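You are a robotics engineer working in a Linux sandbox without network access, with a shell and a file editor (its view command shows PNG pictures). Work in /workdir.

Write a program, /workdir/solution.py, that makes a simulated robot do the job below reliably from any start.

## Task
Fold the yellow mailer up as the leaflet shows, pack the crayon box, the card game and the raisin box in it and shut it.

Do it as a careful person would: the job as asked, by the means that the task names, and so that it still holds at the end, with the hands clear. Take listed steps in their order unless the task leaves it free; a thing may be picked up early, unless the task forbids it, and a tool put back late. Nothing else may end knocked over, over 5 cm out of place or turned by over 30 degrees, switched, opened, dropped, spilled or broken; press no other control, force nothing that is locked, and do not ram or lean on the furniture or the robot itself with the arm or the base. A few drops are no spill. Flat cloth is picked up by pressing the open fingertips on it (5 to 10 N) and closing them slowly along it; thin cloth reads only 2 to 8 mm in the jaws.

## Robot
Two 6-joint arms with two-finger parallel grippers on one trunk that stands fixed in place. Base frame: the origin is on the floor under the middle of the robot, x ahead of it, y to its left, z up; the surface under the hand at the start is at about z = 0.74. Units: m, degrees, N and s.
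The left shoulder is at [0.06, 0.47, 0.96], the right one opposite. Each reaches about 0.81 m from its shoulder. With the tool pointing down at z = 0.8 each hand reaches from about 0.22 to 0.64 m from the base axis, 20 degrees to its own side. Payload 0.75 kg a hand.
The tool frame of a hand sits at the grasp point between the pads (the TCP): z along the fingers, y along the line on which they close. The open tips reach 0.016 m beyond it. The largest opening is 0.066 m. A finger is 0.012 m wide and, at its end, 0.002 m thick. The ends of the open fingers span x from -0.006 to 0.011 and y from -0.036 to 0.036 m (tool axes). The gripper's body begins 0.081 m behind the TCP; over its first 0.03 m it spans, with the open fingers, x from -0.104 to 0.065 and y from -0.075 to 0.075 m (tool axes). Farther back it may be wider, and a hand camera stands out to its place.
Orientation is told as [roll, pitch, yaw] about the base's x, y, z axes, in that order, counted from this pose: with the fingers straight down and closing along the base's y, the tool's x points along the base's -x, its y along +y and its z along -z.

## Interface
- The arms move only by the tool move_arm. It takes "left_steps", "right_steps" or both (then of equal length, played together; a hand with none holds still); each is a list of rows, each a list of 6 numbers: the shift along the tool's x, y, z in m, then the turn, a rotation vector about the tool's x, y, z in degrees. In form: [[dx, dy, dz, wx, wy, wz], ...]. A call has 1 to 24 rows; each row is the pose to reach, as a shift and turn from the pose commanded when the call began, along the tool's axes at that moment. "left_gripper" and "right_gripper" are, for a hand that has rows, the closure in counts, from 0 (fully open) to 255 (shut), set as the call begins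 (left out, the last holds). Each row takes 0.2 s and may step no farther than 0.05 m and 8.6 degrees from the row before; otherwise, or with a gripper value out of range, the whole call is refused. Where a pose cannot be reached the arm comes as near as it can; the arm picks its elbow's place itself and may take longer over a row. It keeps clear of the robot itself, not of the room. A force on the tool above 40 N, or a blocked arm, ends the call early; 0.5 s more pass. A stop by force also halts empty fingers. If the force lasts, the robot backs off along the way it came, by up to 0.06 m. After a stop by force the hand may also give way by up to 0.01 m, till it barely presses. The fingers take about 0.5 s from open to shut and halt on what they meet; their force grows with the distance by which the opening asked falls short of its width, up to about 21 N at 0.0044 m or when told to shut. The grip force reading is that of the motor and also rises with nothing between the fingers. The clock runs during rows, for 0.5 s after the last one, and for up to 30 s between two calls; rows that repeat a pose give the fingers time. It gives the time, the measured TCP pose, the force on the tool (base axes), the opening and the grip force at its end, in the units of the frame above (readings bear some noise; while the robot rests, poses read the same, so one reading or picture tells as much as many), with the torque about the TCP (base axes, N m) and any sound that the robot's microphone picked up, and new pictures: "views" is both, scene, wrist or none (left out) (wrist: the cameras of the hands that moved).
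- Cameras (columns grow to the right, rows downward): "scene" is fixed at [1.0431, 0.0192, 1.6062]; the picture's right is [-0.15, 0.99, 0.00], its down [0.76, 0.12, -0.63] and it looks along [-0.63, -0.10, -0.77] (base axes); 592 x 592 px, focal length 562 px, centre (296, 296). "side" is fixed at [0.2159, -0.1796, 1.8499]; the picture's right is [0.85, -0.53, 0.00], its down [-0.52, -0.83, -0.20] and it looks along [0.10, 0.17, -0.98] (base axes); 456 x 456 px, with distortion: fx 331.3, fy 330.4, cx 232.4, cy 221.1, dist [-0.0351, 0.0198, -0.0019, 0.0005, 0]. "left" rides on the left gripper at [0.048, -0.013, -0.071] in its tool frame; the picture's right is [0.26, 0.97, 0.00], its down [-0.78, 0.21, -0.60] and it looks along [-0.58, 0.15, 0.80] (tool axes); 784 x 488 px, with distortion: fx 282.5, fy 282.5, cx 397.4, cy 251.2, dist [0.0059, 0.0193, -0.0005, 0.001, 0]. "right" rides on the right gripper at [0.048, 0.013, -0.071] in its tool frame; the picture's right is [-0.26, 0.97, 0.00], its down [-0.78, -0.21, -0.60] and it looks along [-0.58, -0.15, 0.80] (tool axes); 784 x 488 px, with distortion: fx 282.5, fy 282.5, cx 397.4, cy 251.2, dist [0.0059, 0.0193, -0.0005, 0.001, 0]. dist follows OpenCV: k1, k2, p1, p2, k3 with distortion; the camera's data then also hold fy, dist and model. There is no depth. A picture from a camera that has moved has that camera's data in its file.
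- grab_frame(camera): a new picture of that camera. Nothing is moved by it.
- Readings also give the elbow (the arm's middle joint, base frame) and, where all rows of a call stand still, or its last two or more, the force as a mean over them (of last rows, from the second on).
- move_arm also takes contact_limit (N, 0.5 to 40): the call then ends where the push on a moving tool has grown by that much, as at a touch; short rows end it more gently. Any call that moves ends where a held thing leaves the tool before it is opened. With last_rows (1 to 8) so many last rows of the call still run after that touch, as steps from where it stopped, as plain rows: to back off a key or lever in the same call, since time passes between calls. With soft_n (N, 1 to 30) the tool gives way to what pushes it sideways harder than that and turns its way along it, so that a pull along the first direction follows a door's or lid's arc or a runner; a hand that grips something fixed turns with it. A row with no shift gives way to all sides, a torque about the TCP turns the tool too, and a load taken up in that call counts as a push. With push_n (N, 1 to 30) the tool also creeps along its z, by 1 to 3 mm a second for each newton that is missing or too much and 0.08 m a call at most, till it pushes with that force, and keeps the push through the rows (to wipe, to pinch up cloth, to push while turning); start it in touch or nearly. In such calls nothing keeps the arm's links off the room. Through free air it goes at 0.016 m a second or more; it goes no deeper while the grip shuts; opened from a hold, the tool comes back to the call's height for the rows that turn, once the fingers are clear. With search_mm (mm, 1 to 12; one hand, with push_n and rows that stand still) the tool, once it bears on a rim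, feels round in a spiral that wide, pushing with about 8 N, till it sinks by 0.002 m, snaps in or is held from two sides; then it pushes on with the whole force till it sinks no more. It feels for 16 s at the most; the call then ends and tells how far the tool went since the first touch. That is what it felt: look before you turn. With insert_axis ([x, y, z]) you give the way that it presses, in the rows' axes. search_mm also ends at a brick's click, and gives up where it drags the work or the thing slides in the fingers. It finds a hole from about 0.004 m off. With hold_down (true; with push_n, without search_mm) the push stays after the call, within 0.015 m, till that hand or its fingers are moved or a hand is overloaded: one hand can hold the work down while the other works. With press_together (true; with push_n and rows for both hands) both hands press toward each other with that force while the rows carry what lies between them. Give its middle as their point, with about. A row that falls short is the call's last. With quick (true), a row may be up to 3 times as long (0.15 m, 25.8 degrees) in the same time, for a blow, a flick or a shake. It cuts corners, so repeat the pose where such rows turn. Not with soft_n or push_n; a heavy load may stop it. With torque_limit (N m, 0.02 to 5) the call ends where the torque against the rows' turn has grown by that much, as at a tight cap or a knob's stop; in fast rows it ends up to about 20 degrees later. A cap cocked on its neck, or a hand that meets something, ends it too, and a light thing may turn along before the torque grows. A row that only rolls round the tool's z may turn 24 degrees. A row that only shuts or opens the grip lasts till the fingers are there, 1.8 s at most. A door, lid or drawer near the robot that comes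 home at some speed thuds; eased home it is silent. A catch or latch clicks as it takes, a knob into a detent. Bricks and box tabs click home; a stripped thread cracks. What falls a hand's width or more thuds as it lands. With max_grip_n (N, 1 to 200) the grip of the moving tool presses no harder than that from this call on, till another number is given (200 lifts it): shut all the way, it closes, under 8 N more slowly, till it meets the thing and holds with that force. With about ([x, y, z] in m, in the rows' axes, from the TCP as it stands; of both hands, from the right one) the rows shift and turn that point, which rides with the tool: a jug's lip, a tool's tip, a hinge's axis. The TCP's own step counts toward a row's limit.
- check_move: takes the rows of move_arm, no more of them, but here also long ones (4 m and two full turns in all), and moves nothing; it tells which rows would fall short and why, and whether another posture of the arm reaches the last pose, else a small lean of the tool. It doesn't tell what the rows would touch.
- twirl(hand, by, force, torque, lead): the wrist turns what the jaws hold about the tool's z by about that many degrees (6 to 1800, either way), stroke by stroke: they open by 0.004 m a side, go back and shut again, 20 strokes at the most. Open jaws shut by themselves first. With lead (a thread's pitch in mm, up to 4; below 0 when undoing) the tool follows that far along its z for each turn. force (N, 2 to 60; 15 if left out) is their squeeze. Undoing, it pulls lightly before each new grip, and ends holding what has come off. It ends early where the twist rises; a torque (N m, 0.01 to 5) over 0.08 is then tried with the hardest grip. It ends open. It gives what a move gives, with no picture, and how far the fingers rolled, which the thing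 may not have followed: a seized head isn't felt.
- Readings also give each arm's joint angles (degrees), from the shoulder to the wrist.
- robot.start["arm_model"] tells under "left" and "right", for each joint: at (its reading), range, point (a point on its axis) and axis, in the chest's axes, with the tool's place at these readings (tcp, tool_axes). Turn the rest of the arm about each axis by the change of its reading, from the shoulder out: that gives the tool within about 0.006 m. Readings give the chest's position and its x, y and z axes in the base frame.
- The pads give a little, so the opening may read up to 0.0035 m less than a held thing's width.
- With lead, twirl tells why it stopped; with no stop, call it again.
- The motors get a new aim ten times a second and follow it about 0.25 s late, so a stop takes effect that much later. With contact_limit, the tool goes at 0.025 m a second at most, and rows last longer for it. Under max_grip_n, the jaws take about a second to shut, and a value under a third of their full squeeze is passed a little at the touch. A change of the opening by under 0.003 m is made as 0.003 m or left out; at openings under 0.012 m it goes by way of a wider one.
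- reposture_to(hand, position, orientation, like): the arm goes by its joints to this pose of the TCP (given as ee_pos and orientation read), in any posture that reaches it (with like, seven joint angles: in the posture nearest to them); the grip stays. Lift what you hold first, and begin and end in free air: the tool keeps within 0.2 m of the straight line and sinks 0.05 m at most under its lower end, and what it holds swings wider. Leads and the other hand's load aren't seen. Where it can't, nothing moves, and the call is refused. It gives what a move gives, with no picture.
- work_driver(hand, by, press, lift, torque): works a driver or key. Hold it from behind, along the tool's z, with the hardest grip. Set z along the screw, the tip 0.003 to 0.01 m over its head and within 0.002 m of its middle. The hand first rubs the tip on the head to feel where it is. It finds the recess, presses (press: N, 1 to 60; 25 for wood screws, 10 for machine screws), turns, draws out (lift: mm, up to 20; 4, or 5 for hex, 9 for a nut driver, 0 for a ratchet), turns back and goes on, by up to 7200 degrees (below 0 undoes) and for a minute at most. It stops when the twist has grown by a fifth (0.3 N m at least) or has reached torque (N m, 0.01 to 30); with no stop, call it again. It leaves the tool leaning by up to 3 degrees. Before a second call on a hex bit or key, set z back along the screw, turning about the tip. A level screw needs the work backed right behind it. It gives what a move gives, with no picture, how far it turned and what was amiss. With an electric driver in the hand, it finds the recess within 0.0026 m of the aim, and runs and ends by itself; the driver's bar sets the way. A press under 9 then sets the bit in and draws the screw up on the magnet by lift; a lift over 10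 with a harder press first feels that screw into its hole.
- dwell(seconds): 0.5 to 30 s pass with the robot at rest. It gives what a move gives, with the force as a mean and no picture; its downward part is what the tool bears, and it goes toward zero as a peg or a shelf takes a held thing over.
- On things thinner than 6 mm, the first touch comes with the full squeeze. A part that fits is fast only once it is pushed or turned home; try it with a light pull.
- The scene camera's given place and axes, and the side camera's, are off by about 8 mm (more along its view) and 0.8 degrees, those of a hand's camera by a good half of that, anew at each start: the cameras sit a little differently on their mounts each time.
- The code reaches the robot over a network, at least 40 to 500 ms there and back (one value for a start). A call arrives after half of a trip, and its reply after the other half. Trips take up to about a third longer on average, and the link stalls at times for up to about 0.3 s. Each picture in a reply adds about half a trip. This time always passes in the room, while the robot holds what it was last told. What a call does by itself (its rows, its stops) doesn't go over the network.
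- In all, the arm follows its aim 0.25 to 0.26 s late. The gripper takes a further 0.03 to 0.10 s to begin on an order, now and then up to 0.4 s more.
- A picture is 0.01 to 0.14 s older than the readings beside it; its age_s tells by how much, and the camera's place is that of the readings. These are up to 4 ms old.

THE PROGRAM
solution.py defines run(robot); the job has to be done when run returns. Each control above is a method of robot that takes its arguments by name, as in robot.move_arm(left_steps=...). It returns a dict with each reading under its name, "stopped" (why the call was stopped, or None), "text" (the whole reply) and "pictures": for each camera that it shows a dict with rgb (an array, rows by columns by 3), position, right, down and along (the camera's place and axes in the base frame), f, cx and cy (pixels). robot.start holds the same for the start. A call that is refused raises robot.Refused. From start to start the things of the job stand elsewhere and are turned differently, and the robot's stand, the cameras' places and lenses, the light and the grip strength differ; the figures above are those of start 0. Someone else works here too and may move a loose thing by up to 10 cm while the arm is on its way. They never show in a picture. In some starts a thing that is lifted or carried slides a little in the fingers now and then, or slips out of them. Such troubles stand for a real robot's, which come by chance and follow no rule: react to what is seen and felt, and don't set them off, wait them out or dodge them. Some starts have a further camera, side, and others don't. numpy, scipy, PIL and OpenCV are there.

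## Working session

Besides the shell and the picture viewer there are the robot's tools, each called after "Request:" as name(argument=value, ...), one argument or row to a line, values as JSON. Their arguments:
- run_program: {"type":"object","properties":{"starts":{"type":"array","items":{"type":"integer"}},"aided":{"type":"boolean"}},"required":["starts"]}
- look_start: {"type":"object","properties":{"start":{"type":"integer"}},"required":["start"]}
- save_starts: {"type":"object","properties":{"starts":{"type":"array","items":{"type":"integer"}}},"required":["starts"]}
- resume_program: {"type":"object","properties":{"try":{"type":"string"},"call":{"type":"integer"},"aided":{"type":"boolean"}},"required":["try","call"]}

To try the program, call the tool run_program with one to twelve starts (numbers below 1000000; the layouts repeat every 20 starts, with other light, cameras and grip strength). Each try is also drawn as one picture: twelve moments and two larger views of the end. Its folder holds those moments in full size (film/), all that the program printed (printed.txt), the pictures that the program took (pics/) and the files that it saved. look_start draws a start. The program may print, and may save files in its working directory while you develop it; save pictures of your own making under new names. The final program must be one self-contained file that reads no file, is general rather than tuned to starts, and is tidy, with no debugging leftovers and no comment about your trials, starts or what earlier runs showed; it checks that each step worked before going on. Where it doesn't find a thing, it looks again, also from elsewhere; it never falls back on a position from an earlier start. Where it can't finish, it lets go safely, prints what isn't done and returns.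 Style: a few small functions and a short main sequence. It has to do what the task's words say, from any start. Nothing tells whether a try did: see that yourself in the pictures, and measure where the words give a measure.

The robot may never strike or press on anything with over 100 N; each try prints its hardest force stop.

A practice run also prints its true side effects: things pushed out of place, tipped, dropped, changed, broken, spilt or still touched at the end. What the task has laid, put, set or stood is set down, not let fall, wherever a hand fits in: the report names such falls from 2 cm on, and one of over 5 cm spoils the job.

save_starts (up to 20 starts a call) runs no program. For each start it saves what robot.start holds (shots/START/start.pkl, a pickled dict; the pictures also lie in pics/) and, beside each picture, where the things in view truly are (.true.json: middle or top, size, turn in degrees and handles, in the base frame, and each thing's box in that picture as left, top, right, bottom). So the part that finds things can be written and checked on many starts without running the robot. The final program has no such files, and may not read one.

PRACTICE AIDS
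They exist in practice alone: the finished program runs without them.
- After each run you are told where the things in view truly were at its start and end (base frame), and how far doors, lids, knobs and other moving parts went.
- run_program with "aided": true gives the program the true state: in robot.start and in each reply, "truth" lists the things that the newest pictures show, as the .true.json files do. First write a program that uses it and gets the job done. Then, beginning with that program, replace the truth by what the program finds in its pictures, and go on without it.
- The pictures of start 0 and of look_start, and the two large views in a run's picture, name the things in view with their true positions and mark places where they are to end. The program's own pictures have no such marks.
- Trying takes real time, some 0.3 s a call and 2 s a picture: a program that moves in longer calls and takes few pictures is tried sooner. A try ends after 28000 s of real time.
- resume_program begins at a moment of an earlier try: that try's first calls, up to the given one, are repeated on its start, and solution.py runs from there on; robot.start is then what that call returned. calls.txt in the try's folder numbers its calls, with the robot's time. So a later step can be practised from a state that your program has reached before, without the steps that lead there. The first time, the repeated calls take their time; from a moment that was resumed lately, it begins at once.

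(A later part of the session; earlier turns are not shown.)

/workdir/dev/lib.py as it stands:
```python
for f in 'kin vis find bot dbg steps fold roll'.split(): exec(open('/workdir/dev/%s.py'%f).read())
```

```bash
cd /workdir/dev; cat kin.py bot.py dbg.py
```

```text
import numpy as np, cv2, pickle, os
from scipy.spatial.transform import Rotation as Rot
np.set_printoptions(precision=4,suppress=True,linewidth=170)
HANDS=('left','right')
SIDE={'left':1.0,'right':-1.0}
DOWN=np.diag([-1.0,1.0,-1.0])
def rot(axis,deg):
    a=np.radians(deg); c,s=np.cos(a),np.sin(a)
    if axis=='x': return np.array([[1,0,0],[0,c,-s],[0,s,c]])
    if axis=='y': return np.array([[c,0,s],[0,1,0],[-s,0,c]])
    return np.array([[c,-s,0],[s,c,0],[0,0,1]])
def pose(p,R=None):
    T=np.eye(4); T[:3,3]=p
    if R is not None: T[:3,:3]=R
    return T
def inv(T): return pose(-T[:3,:3].T@T[:3,3],T[:3,:3].T)
def apply(T,P): return np.asarray(P,float)@T[:3,:3].T+T[:3,3]
def rotvec(R): return Rot.from_matrix(R).as_rotvec(degrees=True)
def from_rpy(o): return Rot.from_euler('xyz',o,degrees=True).as_matrix()@DOWN
def to_rpy(R): return Rot.from_matrix(R@DOWN).as_euler('xyz',degrees=True)
def read_pose(r,h): return pose(r[h+'_ee_pos'],from_rpy(r[h+'_orientation']))
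def read_q(r,h):
    q=r[h+'_joint angles']; s=SIDE[h]
    return np.array([-s*q[0],q[1],q[3],-s*q[4],q[5],-s*q[6]])
WRIST_TO_TCP=0.1997
TOOL=np.array([[0,0,1.],[0,1,0],[-1,0,0]])
def fk(h,q,chain=False):
    S=np.array([0.06,0.47*SIDE[h],0.96])
    R1=rot('z',q[0]); R2=R1@rot('y',q[1]); E=S+R2@[0.06,0,0.3]
    R3=R2@rot('y',q[2]-90); W=E+R3@[0.3,0,0]
    R4=R3@rot('x',q[3]); R5=R4@rot('y',q[4]); R6=R5@rot('x',q[5])
    T=pose(W+R6[:,0]*WRIST_TO_TCP,R6@TOOL)
    if chain: return T,[S,S,E,W,W,W],[R1[:,2],R1[:,1],R1[:,1],R3[:,0],R4[:,1],R5[:,0]]
    return T
def jac(h,q):
    T,P,A=fk(h,q,True)
    return np.array([np.r_[np.cross(a,T[:3,3]-p),a] for p,a in zip(P,A)]).T
LIM=np.array([[-175,175],[-104,70],[2,178],[-175,175],[-105,126],[-175,175]])
def ik(h,T):
    S=np.array([0.06,0.47*SIDE[h],0.96]); d=T[:3,3]-T[:3,2]*WRIST_TO_TCP-S
    r=np.hypot(d[0],d[1]); L=np.linalg.norm(d); a=np.hypot(.06,.3); b=0.3
    if L>a+b-1e-4: return None
    up=np.arctan2(r,d[2])-np.arccos((a*a+L*L-b*b)/(2*a*L))
    bend=np.pi-np.arccos((a*a+b*b-L*L)/(2*a*b)); off=np.arctan2(.06,.3)
    q=np.degrees([np.arctan2(d[1],d[0]),up-off,bend+off])
    M=(rot('z',q[0])@rot('y',q[1]+q[2]-90)).T@T[:3,:3]@TOOL.T
    return np.r_[q,np.degrees([np.arctan2(M[1,0],-M[2,0]),np.arccos(np.clip(M[0,0],-1,1)),np.arctan2(M[0,1],M[0,2])])]
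def reachable(h,T,m=3):
    q=ik(h,T)
    return q is not None and np.all(q>LIM[:,0]+m) and np.all(q<LIM[:,1]-m) and q[2]>22
def lerp(A,B,t):
    w=rotvec(A[:3,:3].T@B[:3,:3])
    return pose(A[:3,3]+t*(B[:3,3]-A[:3,3]),A[:3,:3]@Rot.from_rotvec(w*t,degrees=True).as_matrix())
def aim(head,lean,roll=0.0):
    """tool leaning by lean from straight down so that the tip leads towards azimuth head; roll 0 has the fingers side by side, hand camera underneath"""
    return rot('z',head)@rot('y',-lean)@DOWN@rot('z',roll)
def ik_near(h,T,q0):
    q=ik(h,T)
    if q is None: return None
    alt=q+[0,0,0,180,-2*q[4],180]; best=None
    for c in (q,alt):
        c=c.copy(); c[[3,5]]=q0[[3,5]]+(c[[3,5]]-q0[[3,5]]+180)%360-180
        if best is None or np.abs(c-q0).sum()<np.abs(best-q0).sum(): best=c
    return best
def path_ok(h,poses,q0,m=2):
    for T in poses:
        q=ik_near(h,T,q0)
        if q is None or np.any(q<LIM[:,0]+m) or np.any(q>LIM[:,1]-m) or np.abs(q-q0).max()>40: return False
        q0=q
    return True
PLAY=np.array([0.12,0.83,0.45,0.33,0.28,0.35])
SAG=np.array([0,0.24,-0.22,1.3,0.6,9.0])
def sag(h,q):
    T,P,A=fk(h,q,True); S,E,W=P[0],P[2],P[3]; G=W+T[:3,2]*0.08
    loads=[((S+E)/2,7.8,2),((E+W)/2,5.9,4),(G,8.8,6),(G-T[:3,0]*0.06,1.5,6)]
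    return SAG*np.array([sum(np.cross(p-P[j],[0,0,-w])@A[j] for p,w,n in loads if j<n) for j in range(6)])
def tip_at(p,R,off=(0,0,0.016)): return pose(np.asarray(p)-R@np.asarray(off),R)
def counts(w): return int(np.clip(round(255*(1-w/0.066)),0,255))
STIFF=np.array([50,265,227,10,37,10.])
STIFF=np.array([50,265,227,10,37,10.])
ACROSS=np.array([[0,1,0],[1,0,0],[0,0,-1.]])
class Trouble(Exception): pass
class Bot:
    KEEP=('n','cmd','want','bias','dirn','grip','cal','box','mem','load')
    def __init__(s,robot,resume=None):
        s.robot=robot; s.r=robot.start; s.log=[]; s.n=0; s.cal=new_cal(); s.box=None; s.mem={}
        s.cmd={h:pose(np.array(s.r[h+'_ee_pos'])+[0,0,0.003],DOWN) for h in HANDS}
        s.want={h:s.q(h) for h in HANDS}
        s.bias={h:np.array([0,-0.75,0.5,-0.2*SIDE[h],0.55,0.2*SIDE[h]]) for h in HANDS}
        s.dirn={h:np.zeros(6) for h in HANDS}; s.load={h:np.zeros(3) for h in HANDS}
        s.grip={h:0.066 for h in HANDS}
        if resume:
            s.log=[x for x in pickle.load(open('/workdir/runs/%s/log.pkl'%resume[0],'rb')) if x['n']<=resume[1]][-1:]
            for k in s.KEEP: setattr(s,k,copy.deepcopy(s.log[-1][k]))
            s.r={**s.log[-1]['r'],**s.r}
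    def call(s,name,**kw):
        r=getattr(s.robot,name)(**kw); s.n+=1; s.r={**s.r,**r}
        return r
    def note(s,tag=''):
        r={k:v for k,v in s.r.items() if k not in('text','arm_model')}
        if s.log and s.log[-1]['n']==s.n: s.log.pop()
        s.log.append(dict(copy.deepcopy({k:getattr(s,k) for k in s.KEEP}),tag=tag,r=r))
    def save(s): pickle.dump(s.log,open('log.pkl','wb'))
    def q(s,h): return read_joints(s.r,h)
    def true(s,h,q): return fk(h,q+s.cal[h][6:])
    def at(s,h): return s.true(h,s.q(h))
    def goal(s,h): return s.true(h,s.want[h])
    def solve(s,h,T,near=None):
        off=s.cal[h][6:]; q=ik(h,T) if near is None else ik_near(h,T,near+off)
        if q is None or np.any(q-off<LIM[:,0]+2) or np.any(q-off>LIM[:,1]-2): raise Trouble('the %s hand cannot reach %s %s'%(h,T[:3,3],q))
        return q-off
    def leg(s,h,q,T,t,swing):
        if swing: return q+(s.solve(h,T)-q)*t[:,None]
        A=s.true(h,q); out=[]
        for k in t: q=s.solve(h,lerp(A,T,k),q); out.append(q)
        return np.array(out)
    def move(s,ways,grip=None,step=0.03,turn=5.5,hold=0,free=False,swing=False,push=None,views=None,tag='',**kw):
        ways={h:(w if isinstance(w,list) else [w]) for h,w in ways.items()}; path={h:[s.want[h]] for h in ways}
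        for i in range(max([len(w) for w in ways.values()],default=0)):
            to={h:w[min(i,len(w)-1)] for h,w in ways.items()}
            n=max(span(s.true(h,path[h][-1]),to[h],step,turn) for h in ways)
            if swing: n=max([n]+[int(np.abs(s.solve(h,to[h])-path[h][-1]).max()/turn)+1 for h in ways])
            for h in ways: path[h]+=list(s.leg(h,path[h][-1],to[h],np.arange(1,n+1)/n,swing))
        rows={h:[] for h in ways}; dirs={h:[] for h in ways}
        for h in ways:
            path[h]+=path[h][-1:]*hold; d=s.dirn[h]; F0=s.load[h]; F1=s.load[h]=np.array((push or {}).get(h,(0,0,0)),float)
            if np.abs(np.diff(path[h],axis=0)).max()>40: raise Trouble('the %s wrist would flip'%h)
            if free: path[h][0]=s.q(h)
            for k,(p,q) in enumerate(zip(path[h],path[h][1:])):
                d=np.clip(d+(q-p)/0.08,-1,1); F=F0+(F1-F0)*min(1,(k+1)/2)
                give=np.degrees(jac(h,q).T@np.r_[F,np.cross(fk(h,q)[:3,2]*.016,F)]/STIFF)
                d=np.where(np.abs(q-p)<.02,np.clip(d+give/.08,-1,1),d)
                rows[h].append(fk(h,q-s.bias[h]-sag(h,q)+PLAY*d+give)); dirs[h].append(d)
        N=max([len(r) for r in rows.values()],default=1+hold)
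        for h in grip or {}: rows.setdefault(h,[s.cmd[h]]*N)
        todo=[]; last=s.cmd
        for k in range(N):
            n=max(span(last[h],rows[h][k],.049,8.5) for h in rows)
            todo+=[({h:lerp(last[h],rows[h][k],(j+1)/n) for h in rows},k) for j in range(n)]; last=todo[-1][0]
        for i in range(0,len(todo),24):
            a=dict(kw); part=todo[i:i+24]; end=i+24>=len(todo)
            for h in rows:
                a[h+'_steps']=[[float(x) for x in np.r_[D[:3,3],rotvec(D[:3,:3])]] for D in (inv(s.cmd[h])@T[h] for T,_ in part)]
                if i==0 and h in (grip or {}): s.grip[h]=grip[h]; a[h+'_gripper']=counts(grip[h])
            if views and end: a['views']=views
            r=s.call('move_arm',**a); T,k=part[-1]; s.cmd.update(T)
            for h in ways: s.want[h]=path[h][k+1]; s.dirn[h]=dirs[h][k]
            if 'short' in r['text'] or r['stopped']: print('TEXT',s.n,r['stopped'],[l for l in r['text'].split('\n') if 'short' in l])
            if r['stopped'] or 'short' in r['text']:
                for h in HANDS if r['stopped'] else rows: s.cmd[h]=read_pose(s.r,h); s.want[h]=s.q(h); s.load[h]=np.zeros(3)
                s.note(tag); raise Trouble('a move was stopped: %s'%r['stopped'])
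            if free and end:
                for h in ways: s.bias[h]=s.bias[h]+0.6*np.clip(s.q(h)-s.want[h],-1,1)*(np.abs(s.dirn[h])>.99)
            s.note(tag)
        return r
    def grab(s,*cams):
        out=[]
        for c in cams: out+=views_of({**s.r,**s.call('grab_frame',camera=c)}); s.note()
        return out
    def frame(s): return pose([s.box['x'],s.box['y'],s.box['z']-.0015],rot('z',s.box['yaw']))
    def tip(s,h,p,lean=0,back=0,turn=0,finger=0,head=0,on='base',**folds):
        """pose with a fingertip at p (mm in the flat blank) riding on a panel, as told for the right hand and mirrored for the left"""
        m=-SIDE[h]; R=np.diag([m,1,1])@rot('z',head)@rot('x',back)@rot('y',lean)@rot('z',turn)@ACROSS@np.diag([1,m,1])
        F=frames({**s.box,**{crease(h,k):a for k,a in folds.items()}})[0][crease(h,on)]
        return F@tip_at((np.array(p)*[m,1,1]-[0,0,1.5])/1e3,R,(.004,m*finger/1e3,.016))
    def where(s,h,finger=0): return apply(inv(s.frame())@s.at(h),[.004,-SIDE[h]*finger/1e3,.016])*[-SIDE[h]*1e3,1e3,1e3]
    def lag(s,h): return s.frame()[:3,:3].T@(s.at(h)-s.goal(h))[:3,3]*[-SIDE[h]*1e3,1e3,1e3]
    def force(s,h,F): return s.frame()[:3,:3]@(np.array(F)*[-SIDE[h],1,1])
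def span(A,B,step,turn): return max(1,int(np.ceil(max(np.linalg.norm(A[:3,3]-B[:3,3])/step,np.linalg.norm(rotvec(A[:3,:3].T@B[:3,:3]))/turn)-1e-6)))
def read_joints(r,h):
    q=read_q(r,h); p=ik_near(h,read_pose(r,h),q)
    return q if p is None or np.abs(p-q).max()>1.5 else p
def crease(h,name): name=name.replace('_wall','').replace('_',' '); return name if name in PANELS else h+' '+name
import copy
def truth(r): return {x['name'].replace('yellow mailer ',''):x for x in (r.get('truth') or [])}
SHORT={'front':'front wall','back':'back wall','lid':'lid','tuck':'tuck flap'}
for _h in HANDS:
    SHORT.update({_h+' '+a:_h+' '+b for a,b in (('front ear','front ear'),('back ear','back ear'),('wing','lid wing'),('outer','outer wall'),('top','wall top'),('inner','inner wall'))})
def abbr(n): return ''.join(w[0] for w in n.split()).upper() if ' ' in n else n
def true_box(b):
    T=truth(b.r); out={n:T[k]['now'] for n,k in SHORT.items() if k in T}
    if 'yellow mailer' in T: m=T['yellow mailer']; out.update(x=m['centre'][0],y=m['centre'][1],yaw=m['yaw'],tilt=m['tilt'])
    return out
def fmt(t): return ' '.join('%s=%.0f'%(abbr(n),t[n]) for n in CREASES if abs(t.get(n,0))>.6)+' | %.0f %.0f %.0f t%s'%(t.get('x',0)*1e3,t.get('y',0)*1e3,t.get('yaw',0),t.get('tilt',''))
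def rep(b,tag,cams=('side',)):
    b.grab(*cams)
    print(b.n,tag,fmt(true_box(b)),' '.join('%s%s'%(h[0],b.lag(h).round(0).astype(int)) for h in HANDS))
def use_truth(b):
    t={**b.mem.get('seen',{}),**true_box(b)}; t.pop('tilt',0); o=b.mem.setdefault('shift',{k:b.box[k]-t[k] for k in ('x','y')})
    b.box.update(t); b.box['x']+=o['x']; b.box['y']+=o['y']; b.note()
from scipy.spatial import cKDTree
def _box(x,y,z,d=8):
    g=np.stack(np.meshgrid(*[np.linspace(a,b,max(2,int((b-a)/d)+1)) for a,b in (x,y,z)]),-1).reshape(-1,3)
    return g[(np.isclose(g,[x[0],y[0],z[0]])|np.isclose(g,[x[1],y[1],z[1]])).any(1)]
def hand_parts(h,w):
    w=w*500; f=[]
    for z in np.arange(-14,-81,-6):
        a=min(6+.38*(16-z),27); t=min(2+.31*(16-z),24)
        f+=[(x,s*(w+y),z) for x in np.linspace(-a,a,6) for y in (0,t/2,t) for s in (1,-1)]
    P={'fing':np.array(f),'rail':_box((-35,35),(-75,75),(-111,-81)),'d405':_box((-104,-35),(-23,23),(-125,-81)),
       'cam':_box((32,65),(-13*SIDE[h]-15,-13*SIDE[h]+15),(-95,-64)),'wrist':_box((-35,35),(-35,35),(-235,-111),12)}
    return {k:v/1e3 for k,v in P.items()}
_G=np.argwhere(LABEL[::4,::4]>=0)[:,::-1]*4; _GL=LABEL[_G[:,1],_G[:,0]]
def clear(poses,grips,box,lim=10):
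    F,_=frames(box); C=np.zeros((len(_G),3))
    for i,T in enumerate(F.values()): C[_GL==i]=apply(T,np.c_[(_G[_GL==i]-300)/1e3,np.zeros((_GL==i).sum())])
    tree=cKDTree(C); names=list(PANELS); out=[]; W={h:{k:apply(T,v) for k,v in hand_parts(h,grips[h]).items()} for h,T in poses.items()}
    for h in W:
        for k,P in W[h].items():
            d,i=tree.query(P); j=d.argmin()
            if d[j]*1e3<lim and (k!='fing' or d[j]<.004): out.append('%s.%s~%s:%.0f'%(h[0],k,abbr(names[_GL[i[j]]]),d[j]*1e3))
            if k!='fing' and P[:,2].min()<.765: out.append('%s.%s~table:%.0f'%(h[0],k,P[:,2].min()*1e3-740))
            d=np.hypot(np.maximum(P[:,0]-.175,0),np.maximum(P[:,2]-.833,0)).min()*1e3
            if d<lim: out.append('%s.%s~plate:%.0f'%(h[0],k,d))
            d=(P[:,2]-.75-np.clip(P[:,0]-.56,-1,.3)*.9)[P[:,0]>.55]
            if len(d) and d.min()<.01: out.append('%s.%s~board'%(h[0],k))
    if len(W)==2:
        d=cKDTree(np.vstack(list(W['left'].values()))).query(np.vstack(list(W['right'].values())))[0].min()*1e3
        if d<30: out.append('hands:%.0f'%d)
    return ' '.join(out)
def rep(b,tag,cams=('side',)):
    t={}
    for c in cams: b.grab(c); t.update(true_box(b))
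    b.mem['seen']=t; box={**b.box,**{k:v for k,v in t.items() if k in CREASES}}
    print(b.n,tag,fmt(t),' '.join('%s%s'%(h[0],b.lag(h).round(0).astype(int)) for h in HANDS),clear({h:b.at(h) for h in HANDS},b.grip,box))
```

```bash
cd /workdir/dev; cat steps.py fold.py roll.py e1.py chk.py
```

```text
def side_pose(h,x,y,z,head,lean,roll):
    """a pose told for the right hand, mirrored for the left"""
    m=-SIDE[h]; return pose([x,m*y,z],aim(m*head,lean,m*roll))
LOOK=(.33,-.2,.92,80,25,75)
SURVEY=[(.33,-.25,.95,85,28,-30),(.42,-.14,.84,110,40,0),(.30,-.14,.84,30,10,-100),(.42,-.17,.85,120,45,90),(.30,-.15,.84,85,30,90),
        (.29,-.15,.87,10,20,-20),(.36,-.14,.84,60,5,130),LOOK]
def both(spec): return {h:side_pose(h,*spec) for h in HANDS}
def fly(b,ways,**kw): return b.move(ways,swing=True,free=True,step=.045,turn=8,**kw)
def survey(b):
    views=[]
    for spec in SURVEY: views+=views_of(fly(b,both(spec),hold=1,views='wrist'))
    fixed=b.grab(*[c for c in ('scene','side') if c in b.robot.start['pictures']])
    b.box=find_blank(views+fixed,b.cal)
    b.box=fit(views+fixed,b.box,dict(x=20,y=20,z=2,yaw=5),b.cal,HANDS+tuple(v.name for v in fixed),(30,20,12,8,5,3,3))
    b.note()
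def look_flat(b):
    views=views_of(fly(b,both(LOOK),hold=1,views='wrist'))
    b.box=fit(views,dict(find_blank(views,b.cal),z=b.box['z']),dict(x=20,y=20,yaw=5),b.cal); b.note()
def shoulder(h): return np.array([.06,.47*SIDE[h],.96])
def pressing(h,p,lean=15):
    d=p-shoulder(h); return tip_at(p,aim(np.degrees(np.arctan2(d[1],d[0])),lean,-90*SIDE[h]))
def wrap(a): return (a+180)%360-180
def raised(T,dz): return pose([0,0,dz])@T
def slide(b,x,y,yaw,P=None):
    """drags the flat blank towards this place with a fingertip of each hand"""
    turn=wrap(yaw-b.box['yaw']); A=b.frame(); inner=cv2.erode((LABEL>=0).astype('u1'),np.ones((35,35)))
    uv=np.argwhere(inner[::15,::15])[:,::-1]*15-300; P=np.c_[uv,np.full(len(uv),3)]/1e3 if P is None else P
    for part in np.array([1,.75,.5,.3])*min(1,55/max(abs(turn),1)):
        way=[pose(A[:3,3]+t*np.array([x-A[0,3],y-A[1,3],0]),rot('z',b.box['yaw']+t*turn)) for t in np.linspace(0,part,5)]
        Q=np.array([apply(T,P) for T in way]); cost={}
        for h in HANDS:
            far=np.linalg.norm((Q-shoulder(h))[...,:2],axis=-1).max(0)
            cost[h]=((Q[...,:2]-[.33,.15*SIDE[h]])**2).sum(-1).max(0)+(far>.58)+(Q[...,0].min(0)<.255)+(Q[...,0].max(0)>.48)
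        total=cost['left'][:,None]+cost['right']+((Q[:,:,None,1]-Q[:,None,:,1]).min(0)<.17)
        if total.min()<1: break
    else: raise Trouble('the blank is out of reach')
    tracks={h:Q[:,k] for h,k in zip(HANDS,np.unravel_index(total.argmin(),total.shape))}
    ways={h:[pressing(h,p) for p in tracks[h]] for h in HANDS}
    fly(b,{h:raised(ways[h][0],.025) for h in HANDS},grip={h:0 for h in HANDS})
    b.move({h:raised(ways[h][0],-.003) for h in HANDS},step=.012,hold=1)
    print('touch',[((b.at(h)-ways[h][0])[:3,3]*1e3).round(1) for h in HANDS])
    pull={h:tracks[h][-1]-tracks[h][0] for h in HANDS}
    b.move({h:[raised(T,-.001) for T in ways[h][1:]] for h in HANDS},step=.02,hold=1,push={h:1.5*pull[h]/(np.linalg.norm(pull[h])+.005)+[0,0,-4] for h in HANDS})
    print('lag',[((b.at(h)-ways[h][-1])[:3,3]*1e3).round(1) for h in HANDS],'aim',way[-1][:2,3],b.box['yaw']+part*turn)
    b.move({h:[b.at(h),raised(b.at(h),.03)] for h in HANDS},step=.015)
def square(b,x,y):
    for _ in range(8):
        if np.hypot(b.box['x']-x,b.box['y']-y)<.01 and abs(wrap(b.box['yaw']+90))<3: return
        slide(b,x,y,-90); look_flat(b); print(fmt(b.box),'true',fmt(true_box(b)))
    raise Trouble('the blank would not be squared up')
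PRESS=11
def other(h): return HANDS[h=='left']
def cs(a): return np.array([np.cos(np.radians(a)),np.sin(np.radians(a))])
def hold(b,h,u,v,lean=15,back=0,turn=0):
    T=b.tip(h,(u,v,3),lean,back,turn)
    fly(b,{h:raised(T,.12)},grip={h:0})
    b.move({h:[raised(T,.02),raised(T,.005),raised(T,-.0015)]},hold=1)
    b.move({h:b.at(h)},hold=1,push={h:(0,0,-PRESS)})
def let_go(b,h,dz=.05): b.move({h:[b.at(h),raised(b.at(h),dz)]},step=.02)
def work(b,h,path,force=(0,0,0),**kw):
    """moves one hand with this push, which the holding hand answers"""
    k=other(h); F=b.force(h,force)
    return b.move({h:path,k:b.goal(k)},push={h:F,k:(-F[0],-F[1],-PRESS)},**kw)
def finger_at(b,h,hinge,out,gap=60,side=0):
    """pose of an open hand whose outer fingertip is r out from a crease and z up, leaning outward"""
    def at(r,z,lean=18):
        p=np.r_[np.add(hinge,np.multiply(r,out)),z]
        return b.tip(h,p,lean,0,180,-gap/2) if out[0] else b.tip(h,p,side,lean,-90,gap/2)
    return at
def edge_arc(b,h,hinge,out,length,lean):
    """sets a fingertip on the table against a flap's edge; gives the poses that follow the edge up"""
    at=finger_at(b,h,hinge,out)
    b.move({h:at(length+7,15,lean)},free=True)
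    b.move({h:at(length+7,-1.5,lean)},step=.012,hold=1)
    z=b.lag(h)[2]-1.5; arc=lambda *angles,off=0:[at(*(length*cs(a)+[off,z]),lean) for a in angles]
    work(b,h,arc(0),-3.2*np.r_[out,1],step=.004,hold=1)
    return arc
def pry(b,h,hinge,out,length,stiff=0,top=48):
    """starts a flat flap by the friction of one finger on its edge"""
    inward=-np.r_[out,0]
    fly(b,{h:finger_at(b,h,hinge,out)(length+7,100)},grip={h:.06})
    for wait in stiff or ():
        arc=edge_arc(b,h,hinge,out,length,7)
        work(b,h,arc(5,10,14),3.2*inward,step=.004,hold=1)
        if wait: b.call('dwell',seconds=wait)
        work(b,h,arc(9,3),3.2*inward,step=.004,hold=1)
        work(b,h,arc(3,off=7),step=.004); b.grab('side'); print('rest',true_box(b)['front']); use_truth(b)
    arc=edge_arc(b,h,hinge,out,length,14 if stiff else 8)
    work(b,h,arc(8,16,24),3.2*inward,step=.004); rep(b,'  24')
    work(b,h,arc(*np.arange(top,30,-12)[::-1]),2*inward,step=.015); rep(b,'  pried')
    work(b,h,arc(top,off=length*(cs(top/2)[0]-cs(top)[0])+14),step=.015)
def swing(b,h,hinge,out,length,start,end,force,lean=25,bend=0,over=18,wait=0,gap=60,side=0):
    """turns a started flap on, with its edge lying on the leaning finger"""
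    at=finger_at(b,h,hinge,out); over=min(over,(length*cs(start)[1]-2)/cs(lean)[0])
    tip=lambda a:length*cs(a)-over*cs(max(90-lean,a+bend))+1.5*cs(a-90)+[0,1.5]
    b.move({h:[at(length+bend+8,30,lean),at(length+bend+4,3,lean)]},step=.02)
    b.move({h:at(*tip(start),lean)},step=.008,hold=1); grip=None
    for part in np.array_split(np.arange(end,start,-12)[::-1],3):
        a=part[-1]; work(b,h,[at(*tip(a),lean) for a in part],force*np.r_[-cs(a)[1]*np.array(out),cs(a)[0]],grip=grip,step=.012,hold=1); rep(b,'  swung%d'%a)
        at=finger_at(b,h,hinge,out,gap,side); grip={h:gap/1e3}
    if wait: b.call('dwell',seconds=wait)
    work(b,h,[at(*tip(a),lean) for a in np.arange(end-12,end/2-22,-12)],step=.006)
    let_go(b,h,.06)
def ear_grip(b,h,wall,ear,slant,turn=0,at=(129,86)): return b.tip(h,(*at,1.5),90,0,turn,0,slant,'back_ear',back_wall=wall,back_ear=ear)
def pinch(b,h):
    b.move({},grip={h:0},hold=2); print('pinch',b.r[h+'_width'],b.r[h+'_finger_force'])
def fold_front(b,h):
    pry(b,h,(20,-56.5),(0,-1),64.5,(0,)); rep(b,'rest'); use_truth(b)
    swing(b,h,(60,-56.5),(0,-1),64.5,b.box['front'],138,2.5,15,wait=30,gap=30,side=20)
def fold_front_ear(b,h,end=155):
    at=lambda a,wall=85:b.tip(h,(131,-100,1.5),0,90,90+max(0,-8-a),on='front_ear',front_ear=a,front=wall)
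    start=b.box[h+' front ear']; T=at(start,b.box['front'])
    fly(b,{h:raised(T,.07)},grip={h:.04}); b.move({h:T},step=.02); pinch(b,h)
    b.move({h:[at(a) for a in np.linspace(start,end,12)]},turn=8,hold=1); rep(b,'  twisted')
    b.call('dwell',seconds=30)
    b.move({h:[at(a) for a in np.linspace(end,88,5)]},turn=8,hold=1); rep(b,'  88')
    b.move({},grip={h:.03},hold=2); let_go(b,h,.06)
def fold_back_ear(b,h):
    pry(b,h,(94.8,85),(1,0),52.2); rep(b,'rest'); use_truth(b)
    swing(b,h,(94.8,85),(1,0),52.2,b.box[h+' back ear'],166,1.5,25,over=14)
def raise_back(b,h):
    """turns the back wall up by its ear and keeps it there a while, so that the lid stays off the table"""
    crank=lambda *angles:[ear_grip(b,h,a,85,43,180) for a in angles]
    fly(b,{h:raised(ear_grip(b,h,0,85,25,180),.05)},grip={h:.04})
    b.move({h:crank(0)},step=.015,hold=1); pinch(b,h)
    b.move({h:crank(14,28,42,55,68,80,90)},step=.01,hold=1,push={h:(0,0,-2)}); rep(b,'92')
    b.call('dwell',seconds=30)
    b.move({h:crank(75,60,46)},step=.012)
    b.move({},grip={h:.03},hold=2)
    b.move({h:b.at(h)@pose([0,0,-.05])})
def push_out(b,x):
    P=np.array([(u,-10,3) for u in (-150,150)])/1e3
    slide(b,x,0,-90,P)
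HIGH=(.36,-.2,.96,80,25,75)
def peek(b,tag):
    fly(b,both(HIGH),hold=1); rep(b,tag,('side','scene','left','right')); use_truth(b)
def back_crank(b,h): return lambda a,slant=53:ear_grip(b,h,a,88,slant,0,(119,99))
def stand_back(b,h,end=83):
    """turns the back wall nearly upright by its ear"""
    grip=back_crank(b,h); a0=b.box['back']
    fly(b,{h:raised(grip(a0,35),.05)},grip={h:.04})
    b.move({h:grip(a0,50)},step=.015,hold=1); pinch(b,h)
    b.move({h:[grip(a) for a in np.linspace(a0,end,5)[1:]]},step=.01,hold=1,push={h:(0,0,-3)}); rep(b,'stood',('side','scene'))
def snd(r): return [l for l in r['text'].split('\n') if 'ound' in l or 'click' in l]
def wall_pose(b,h): return lambda u,z,lean=32,gap=0:b.tip(h,(u,-12,z),lean,20,180,gap/2)
def pusher(b,h,down):
    def go(way,F,tag,**kw):
        k=other(h); f=b.force(h,F)
        r=b.move({h:way,k:b.goal(k)},push={h:f,k:(-f[0],-f[1],-down)},hold=1,**kw); rep(b,tag+str(snd(r)))
    return go
def raise_side(b,h,down):
    at=wall_pose(b,h); go=pusher(b,h,down)
    fly(b,{h:at(250,60)},grip={h:0})
    go([at(240,13),at(205,13),at(186,16)],(-.7,0,0),'under',step=.012)
    go([at(172,30),at(157,50)],(-1.2,0,.5),'35',step=.008)
    go([at(140,65),at(118,77),at(105,81)],(-1.3,0,0),'85',step=.008)
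def iron_top(b,h,down):
    go=pusher(b,h,down); at=lambda u,z,lean=72:b.tip(h,(u,-8,z),lean,12,180)
    go([at(98,80,50),at(90,78,65)],(-2,0,-.5),'over',step=.006,turn=3)
    go([at(85,74)],(-3,0,-3),'over2',step=.004)
    go([at(81,70)],(-4,0,-8),'iron',step=.003)
    go([at(76,69)],(-4,0,-12),'iron2',step=.003); print(b.where(h))
    b.call('dwell',seconds=30)
    go([at(84,80),at(110,84,60),at(150,80,50),at(170,85,50)],(0,0,0),'rest',step=.008)
def wrap_side(b,h,down):
    go=pusher(b,h,down); at=lambda u,z,lean,gap:b.tip(h,(u,-12,z),lean,12+8*(lean<30),180,-gap/2)
    go([at(185,60,50,50),at(160,40,50,50)],(0,0,0),'set',grip={h:.05},step=.015)
    go([at(138,42,50,50),at(119,52,50,50),at(101,55,50,50)],(-1.5,0,0),'up',step=.008)
    go([at(101,50,32,34)],(-1.5,0,-.5),'32',grip={h:.034},step=.004,turn=3)
    go([at(101,42,22,28),at(101,36,12,28)],(-.5,0,-1),'12',turn=2,grip={h:.028})
    go([at(101,30,0,28),at(101,22,0,28)],(0,0,-1),'0',turn=3,step=.006)
    go([at(99.5,22,0,9)],(0,0,-2),'shut',grip={h:0},step=.005,max_grip_n=200)
def drop_tabs(b,h):
    at=wall_pose(b,h)
    b.move({h:b.goal(h)},grip={h:0},hold=3,max_grip_n=4)
    r=b.move({h:at(90.5,12,0,9)},step=.002,hold=2,push={h:(0,0,-6)}); rep(b,'down'+str(snd(r)),('side','scene'))
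def leave_wall(b,h):
    at=wall_pose(b,h); b.move({h:[at(85,20,0,20),at(85,90,0,20)]},grip={h:.02},max_grip_n=200,step=.015); rep(b,'out',('side','scene'))
def run(robot):
    b=Bot(robot,('061_start16',352)); h,k='right','left'
    try:
        use_truth(b); iron_top(b,k,PRESS); use_truth(b); wrap_side(b,k,PRESS); drop_tabs(b,k); leave_wall(b,k)
        let_go(b,h,.12); peek(b,'done')
    finally: b.save()
exec(open('/workdir/dev/lib.py').read())
class Fake:
    def __init__(s,run,n): s.start=[x for x in pickle.load(open('/workdir/runs/%s/log.pkl'%run,'rb')) if x['n']<=n][-1]['r']
def load(run,n): return Bot(Fake(run,n),(run,n))
def show(b,poses,grips,**ang):
    box={**b.box,**{k.replace('_',' '):v for k,v in ang.items()}}
    print({h[0]:(None if ik(h,T) is None else ik(h,T).round(0)) for h,T in poses.items()},clear(poses,grips,box,12))
def card_tree(box):
    F,_=frames(box); C=np.zeros((len(_G),3))
    for i,T in enumerate(F.values()): C[_GL==i]=apply(T,np.c_[(_G[_GL==i]-300)/1e3,np.zeros((_GL==i).sum())])
    return cKDTree(C)
def cloud(h,T,w,skip=0):
    P=np.vstack(list(hand_parts(h,w).values())); return apply(T,P[P[:,2]<-skip])
def room(P):
    d=np.hypot(np.maximum(P[:,0]-.175,0),np.maximum(P[:,2]-.833,0)).min()
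    return min(d,((P[:,2]-.75-(P[:,0]-.56)*.9)*.74+(P[:,0]<.55)).min())
def B(b,**ang): return {**b.box,**{k.replace('_',' '):v for k,v in ang.items()}}
def best_holder(b,h,cases,us=(0,20,40,60,75),vs=(-40,-20,0,20,40),leans=(0,15,30),backs=(-10,0,10,20),turns=range(-180,180,20),n=4):
    """cases: (box, other hand's pose, its opening)"""
    trees=[card_tree(c[0]) for c in cases]; oth=cKDTree(np.vstack([cloud(other(h),c[1],c[2]) for c in cases])); out=[]
    P0=np.vstack(list(hand_parts(h,0).values())); P0=P0[P0[:,2]<-.02][::3]; C=cKDTree(np.vstack([t.data for t in trees]))
    for u in us:
     for v in vs:
      for l in leans:
       for k in backs:
        for t in turns:
            T=b.tip(h,(u,v,3),l,k,t); q=ik(h,T)
            if q is None or (q<LIM[:,0]+12).any() or (q>LIM[:,1]-12).any() or q[4]<15: continue
            P=apply(T,P0); s=(room(P)*1e3,C.query(P,distance_upper_bound=.04)[0].min()*1e3,oth.query(P,distance_upper_bound=.06)[0].min()*1e3-10)
            out.append((min(s)-.1*(l+abs(k))-.05*u,(u,v,l,k,t),np.round(s),q.round(0)))
    out.sort(key=lambda x:-x[0])
    for o in out[:n]: print(*o[1:])
_P0={k:(lambda P:P[P[:,2]<-.02][::2])(np.vstack(list(hand_parts(k,0).values()))) for k in HANDS}
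def holders(b,k,cases,us,vs,leans=(0,10,20),backs=(0,10,20),turns=range(-180,180,20),n=6,extra=()):
    C=cKDTree(np.vstack([card_tree(c[0]).data for c in cases])); O=cKDTree(np.vstack([cloud(other(k),c[1],c[2]) for c in cases])); res=[]
    def score(hp):
        H=b.tip(k,(*hp[:2],3),*hp[2:]); q=ik(k,H)
        if q is None or (q<LIM[:,0]+12).any() or (q>LIM[:,1]-12).any() or q[4]<15: return None
        P=apply(H,_P0[k]); return np.array((room(P)*1e3,C.query(P,distance_upper_bound=.04)[0].min()*1e3,O.query(P,distance_upper_bound=.06)[0].min()*1e3-10)),q
    for hp in [(u,v,l,kk,t) for u in us for v in vs for l in leans for kk in backs for t in turns]:
        s=score(hp)
        if s is not None: res.append((s[0].min(),hp,s[0].round(),s[1].round()))
    res.sort(key=lambda x:-x[0])
    for r in res[:n]: print(*r[1:])
    for hp in extra: print('  ',hp,score(hp))
def near(h,T,w,box,skip=(),lim=14):
    """nearest panels to the whole hand, fingertips included"""
    F,_=frames(box); names=list(PANELS); w2=w*500
    tips=np.array([(x+4*(z>0),s*(w2+y),z) for z in np.arange(16,-14,-4) for x in np.linspace(-1,1,5)*(6+.38*(16-z)) for y in (0,2+.31*(16-z)) for s in (1,-1)])/1e3
    parts=dict(hand_parts(h,w),tips=tips); out=[]
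    for i,(n,Tp) in enumerate(F.items()):
        if abbr(n) in skip: continue
        tree=cKDTree(apply(Tp,np.c_[(_G[_GL==i]-300)/1e3,np.zeros((_GL==i).sum())])) if (_GL==i).any() else None
        if tree is None: continue
        d,k=min((tree.query(apply(T,P))[0].min()*1e3-1.5,k) for k,P in parts.items())
        if d<lim: out.append('%s~%s:%.0f'%(k,abbr(n),d))
    q=ik(h,T); return ('NO IK' if q is None else str(q.round().astype(int)))+' room %.0f '%(room(cloud(h,T,w))*1e3)+' '.join(out)
```

```bash
cd /workdir/dev; cat vis.py find.py; cat mont
```

```text
from scipy.ndimage import map_coordinates
TABLE=0.74
def mirror(P): return P+[(-u,v) for u,v in P[::-1]]
def panels():
    ear=[(94.8,59),(143,59),(147,63),(147,103),(122,117.5),(94.8,119)]
    out={'base':(None,(0,0),(0,1),mirror([(98.3,-56.5),(98.3,56.5)])),
         'front':('base',(0,-56.5),(0,-1),mirror([(4,-111.5),(9,-115),(11,-121),(94.8,-121),(94.8,-56.5)])),
         'back':('base',(0,56.5),(0,1),mirror([(94.8,56.5),(94.8,121.7)])),
         'lid':('back',(0,121.7),(0,1),mirror([(88,121.7),(88,231)])),
         'tuck':('lid',(0,231),(0,1),mirror([(82,231),(82,266),(80.5,275),(76,283.5),(68,288),(60,289.4)]))}
    for h,s in (('left',-1),('right',1)):
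        for name,parent,u,outline in (
            ('front ear','front',94.8,[(u,-v) for u,v in ear]),('back ear','back',94.8,ear),
            ('wing','lid',87,[(87,125),(96.5,126.2),(109.5,132),(123,144),(142.5,170),(142.5,204.2),(87,224.3)]),
            ('outer','base',98.3,[(98.3,-57.5),(163.4,-57.5),(163.4,57.5),(98.3,57.5)]),
            ('top',h+' outer',163.4,[(163.4,-53.5),(170,-53.5),(170,53.5),(163.4,53.5)]),
            ('inner',h+' top',170,[(170,-53.5),(232.8,-50.5),(232.8,50.5),(170,53.5)])):
            out[h+' '+name]=(parent,(s*u,0),(s,0),[(s*u,v) for u,v in outline])
    return out
PANELS=panels(); CREASES=list(PANELS)[1:]
def outline_points():
    rows=[]; label=np.full((600,600),-1,'i2')
    for i,(_,_,_,P) in enumerate(PANELS.values()):
        P=np.array(P,float); cv2.fillPoly(label,[np.round(P+300).astype('i4')],i)
        sense=np.sign(cv2.contourArea(P.astype('f4'),True))
        for a,b in zip(P,np.roll(P,-1,0)):
            L=np.linalg.norm(b-a); t=(b-a)/max(L,1e-9)
            rows+=[np.r_[i,(a+t*s)/1e3,0,sense*t[1],-sense*t[0],0] for s in np.arange(3,L-2,4)]
    rows=np.array(rows)
    return rows[:,0].astype(int),rows[:,1:4],rows[:,4:],label
EDGE_PANEL,EDGE_POINT,EDGE_OUT,LABEL=outline_points()
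def screw(axis,point,deg):
    R=Rot.from_rotvec(np.asarray(axis)*deg,degrees=True).as_matrix()
    return pose(point-R@point,R)
def frames(box):
    """mid-plane frame and crease of each panel"""
    F={'base':pose([box['x'],box['y'],box['z']],rot('z',box['yaw']))}; axes={}
    for n in CREASES:
        parent,p,d,_=PANELS[n]; a=np.array([d[1],-d[0],0.]); p=np.r_[p,0]/1e3
        F[n]=F[parent]@screw(a,p,box[n]); axes[n]=(F[parent][:3,:3]@a,apply(F[parent],p))
    return F,axes
def chain(n): return [] if n=='base' else chain(PANELS[n][0])+[n]
CARRIES={c:np.array([c in chain(n) for n in PANELS]) for c in CREASES}
class View:
    def __init__(s,name,pic,q=None):
        s.name,s.q=name,q; s.K=np.array([[pic['f'],0,pic['cx']-.5],[0,pic.get('fy',pic['f']),pic['cy']-.5],[0,0,1]])
        s.rgb=cv2.undistort(np.ascontiguousarray(pic['rgb']),s.K,np.array(pic.get('dist',[0]*5),float))
        U,_,V=np.linalg.svd(np.array([pic['right'],pic['down'],pic['along']]).T); s.told=pose(pic['position'],U@V)
        f=cv2.GaussianBlur(s.rgb.astype('f4'),(0,0),.7); s.yellow=np.minimum(f[...,0],f[...,1])-f[...,2]; s.light=f.sum(-1)
    def place(s,cal):
        x=cal[s.name]; C=s.told@pose(x[:3]/1e3,Rot.from_rotvec(x[3:6],degrees=True).as_matrix())
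        s.C=C if s.q is None else fk(s.name,s.q+x[6:])@inv(fk(s.name,s.q))@C
    def project(s,P):
        Q=apply(inv(s.C),P)@s.K.T
        return Q[...,:2]/np.maximum(Q[...,2:],1e-4)
    def rays(s,px): return np.c_[px,np.ones(len(px))]@np.linalg.inv(s.K).T@s.C[:3,:3].T
    def sample(s,im,px): return map_coordinates(im,[px[...,1],px[...,0]],order=1)
def hits(view,F,px):
    """whether the rays through these pixels meet the card"""
    D=view.rays(px); hit=np.zeros(len(px),bool)
    for i,T in enumerate(F.values()):
        o=apply(inv(T),view.C[:3,3]); d=D@T[:3,:3]; t=-o[2]/(d[:,2]+1e-12)
        uv=np.clip(np.round((o[:2]+t[:,None]*d[:,:2])*1e3+300),0,599).astype(int)
        hit|=(t>0)&(LABEL[uv[:,1],uv[:,0]]==i)
    return hit
def edges(view,F,reach):
    """silhouette points of the model and how far off the yellow ends in the picture"""
    T=np.array(list(F.values()))[EDGE_PANEL]; R=T[:,:3,:3]; up=R[:,:,2]
    P=np.einsum('nij,nj->ni',R,EDGE_POINT)+T[:,:3,3]; out=np.einsum('nij,nj->ni',R,EDGE_OUT)
    m=np.cross(np.cross(up,out),P-view.C[:3,3]); m*=np.sign((m*out).sum(1))[:,None]/np.linalg.norm(m,axis=1)[:,None]
    P=P+up*.0015*np.sign((m*up).sum(1))[:,None]; p=view.project(P); H,W=view.light.shape
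    n=m@view.C[:3,:2]; n/=np.linalg.norm(n,axis=1)[:,None]; gain=((view.project(P+m*1e-3)-p)*n).sum(1)
    i=np.flatnonzero((apply(inv(view.C),P)[:,2]>.03)&(p>5).all(1)&(p<[W-5,H-5]).all(1))
    i=i[~hits(view,F,p[i]+3*n[i])&~hits(view,F,p[i]+(3+reach*gain[i,None]/2)*n[i])]
    L=np.clip(reach*gain[i],2.5,40); s=np.arange(-44,44.1,.5)[None if reach>5 else slice(56,121)].ravel()
    G=p[i,None]+s[None,:,None]*n[i,None]; y=view.sample(view.yellow,G); b=view.sample(view.light,G)
    g=(y[:,5:-9]-y[:,9:-5])*((y[:,:-14]>.17*(b[:,:-14]+30))&(y[:,14:]<.12*(b[:,14:]+30))&(b[:,14:]>.55*b[:,:-14]))
    s=s[7:-7]; k=np.argmax(g*np.exp(-.5*(s/L[:,None])**2)*(np.abs(s)<1.5*L[:,None]),1); j=np.arange(len(i))
    w=np.maximum(y[:,5:-9]-y[:,9:-5],0)**2*(np.abs(s-s[k,None])<1.6)
    ok=(g[j,k]>8)&(np.abs(s[k])<1.5*L); d=(w*s).sum(1)/(w.sum(1)+1e-9); i=i[ok]
    return P[i],m[i],d[ok]/gain[i],gain[i],EDGE_PANEL[i]
CAL_SD={'hand':np.array([4,4,4,.5,.5,.5,.5,.3,.3,1.5,1.5,1.5]),'fixed':np.array([8,8,12,.8,.8,.8])}
def lever(P,m,axis,point): return np.cross(axis,P-point).__mul__(m).sum(1)*17.453
def fit(views,box,sd,cal,tune=(),reaches=(20,12,8,5,3,3),info=None):
    """Gauss-Newton fit of the box entries named in sd, and of the cameras named in tune, to the yellow outline (mm, degrees)"""
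    keys=list(sd); box=dict(box); unit=np.array([1e-3 if k in tuple('xyz') else 1 for k in keys])
    at={c:len(keys)+sum(len(cal[k]) for k in tune[:i]) for i,c in enumerate(tune)}
    prior=np.concatenate([[sd[k] for k in keys]]+[CAL_SD['hand' if c in HANDS else 'fixed'] for c in tune])**-2.0
    x=np.concatenate([np.zeros(len(keys))]+[cal[c] for c in tune]); start=np.array([box[k] for k in keys])
    for reach in reaches:
        F,axes=frames(box); A=np.diag(prior); g=-prior*x; seen=[]
        for v in views:
            v.place(cal); P,m,d,gain,panel=edges(v,F,reach); J=np.zeros((len(P),len(x)))
            for j,k in enumerate(keys):
                J[:,j]=m[:,'xyz'.index(k)] if k in tuple('xyz') else lever(P,m,[0,0,1],F['base'][:3,3]) if k=='yaw' else lever(P,m,*axes[k])*CARRIES[k][panel]
            own=-np.column_stack([m@v.C[:3,:3]]+[lever(P,m,a,v.C[:3,3]) for a in v.C[:3,:3].T])
            if v.name in tune:
                j=at[v.name]; J[:,j:j+6]=own
                if v.q is not None: J[:,j+6:j+12]=-np.column_stack([lever(P,m,a,p) for p,a in zip(*fk(v.name,v.q,True)[1:])])
            noise=np.hypot(np.hypot(.6/gain,.6),reach/6); w=.2/noise**2/(1+(d/(1.5*noise))**2)
            B=own.T@(own*w[:,None])+np.diag(np.array([.4]*3+[.08]*3)**-2); X=J.T@(own*w[:,None])@np.linalg.inv(B)
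            A+=J.T@(J*w[:,None])-X@(own.T@(J*w[:,None])); g+=J.T@(w*d)-X@(own.T@(w*d)); seen.append((d,panel,P,m,gain))
        x=x+np.linalg.solve(A,g); box.update(zip(keys,start+x[:len(keys)]*unit))
        for c in tune: cal[c]=x[at[c]:at[c]+len(cal[c])]
    if info is not None: info.update(seen=seen,sd=np.sqrt(np.diag(np.linalg.inv(A))))
    return box
def flat(x,y,yaw): return dict({c:0.0 for c in CREASES},x=x,y=y,z=TABLE+.0015,yaw=yaw)
def new_cal(): return {'left':np.zeros(12),'right':np.zeros(12),'scene':np.zeros(6),'side':np.zeros(6)}
def views_of(r): return [View(c,p,read_joints(r,c) if c in HANDS else None) for c,p in r['pictures'].items()]
def draw(v,box,cal,reach=3):
    v.place(cal); F,_=frames(box); im=v.rgb.copy()
    for n,T in F.items():
        P=apply(T,np.c_[np.array(PANELS[n][3])/1e3,np.zeros(len(PANELS[n][3]))])
        if (apply(inv(v.C),P)[:,2]>.02).all(): cv2.polylines(im,[np.round(v.project(P)*8).astype('i4')],True,(0,0,255),1,cv2.LINE_AA,3)
    P,m,d,gain,_=edges(v,F,reach)
    for p in v.project(P+m*d[:,None]/1e3): im[int(np.clip(p[1]+.5,0,im.shape[0]-1)),int(np.clip(p[0]+.5,0,im.shape[1]-1))]=(255,0,0)
    return im
GRID=0.005
GX,GY=np.meshgrid(np.arange(-.1,.9,GRID),np.arange(-.7,.7,GRID),indexing='ij')
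def from_above(view,cal,height):
    """pixels of the table grid at this height, and which of them lie in the picture"""
    view.place(cal); P=np.stack([GX,GY,0*GX+height],-1); px=view.project(P)
    return px,(apply(inv(view.C),P)[...,2]>.03)&(view.sample(view.light,px)>10)
def find_blank(views,cal):
    votes=np.zeros(GX.shape,'f4'); seen=np.zeros(GX.shape,'f4')
    for v in views:
        px,ok=from_above(v,cal,TABLE+.003); y=v.sample(v.yellow,px); b=v.sample(v.light,px); card=ok&(y>.17*(b+30))
        if card.sum()<50: continue
        bare=ok&~card&(b>.9*np.median(b[card])); votes+=card*1.-bare; seen+=card|bare
    votes/=np.maximum(seen,1); a=np.arange(-62,63)*GRID*1e3; P=np.stack(np.meshgrid(a,a,indexing='ij'),-1); best=(-1,)
    for yaw in range(-180,180,4):
        uv=np.clip(np.round(P@rot('z',yaw)[:2,:2]+300),0,599).astype(int); shape=(LABEL[uv[...,1],uv[...,0]]>=0).astype('f4')
        score=cv2.filter2D(votes,-1,2*shape-cv2.dilate(shape,np.ones((9,9))),borderType=cv2.BORDER_CONSTANT)/shape.sum()
        k=np.unravel_index(score.argmax(),score.shape); best=max(best,(score[k],GX[k],GY[k],yaw))
    return flat(*best[1:]) if best[0]>.3 else None
#!/usr/bin/env python3
# mont cols scale files...
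import sys
from PIL import Image, ImageDraw
c=int(sys.argv[1]); k=float(sys.argv[2]); fs=sys.argv[3:]
ims=[Image.open(f).convert('RGB') for f in fs]; ims=[i.resize((int(i.width*k),int(i.height*k)),Image.LANCZOS) for i in ims]
w=max(i.width for i in ims); h=max(i.height for i in ims)
W=Image.new('RGB',(w*c,h*((len(ims)+c-1)//c)))
for n,(i,f) in enumerate(zip(ims,fs)):
    ImageDraw.Draw(i).text((3,3),f.split('/')[-1],fill=(255,0,0)); W.paste(i,((n%c)*w,(n//c)*h))
W.save('/workdir/v/a.png')
```

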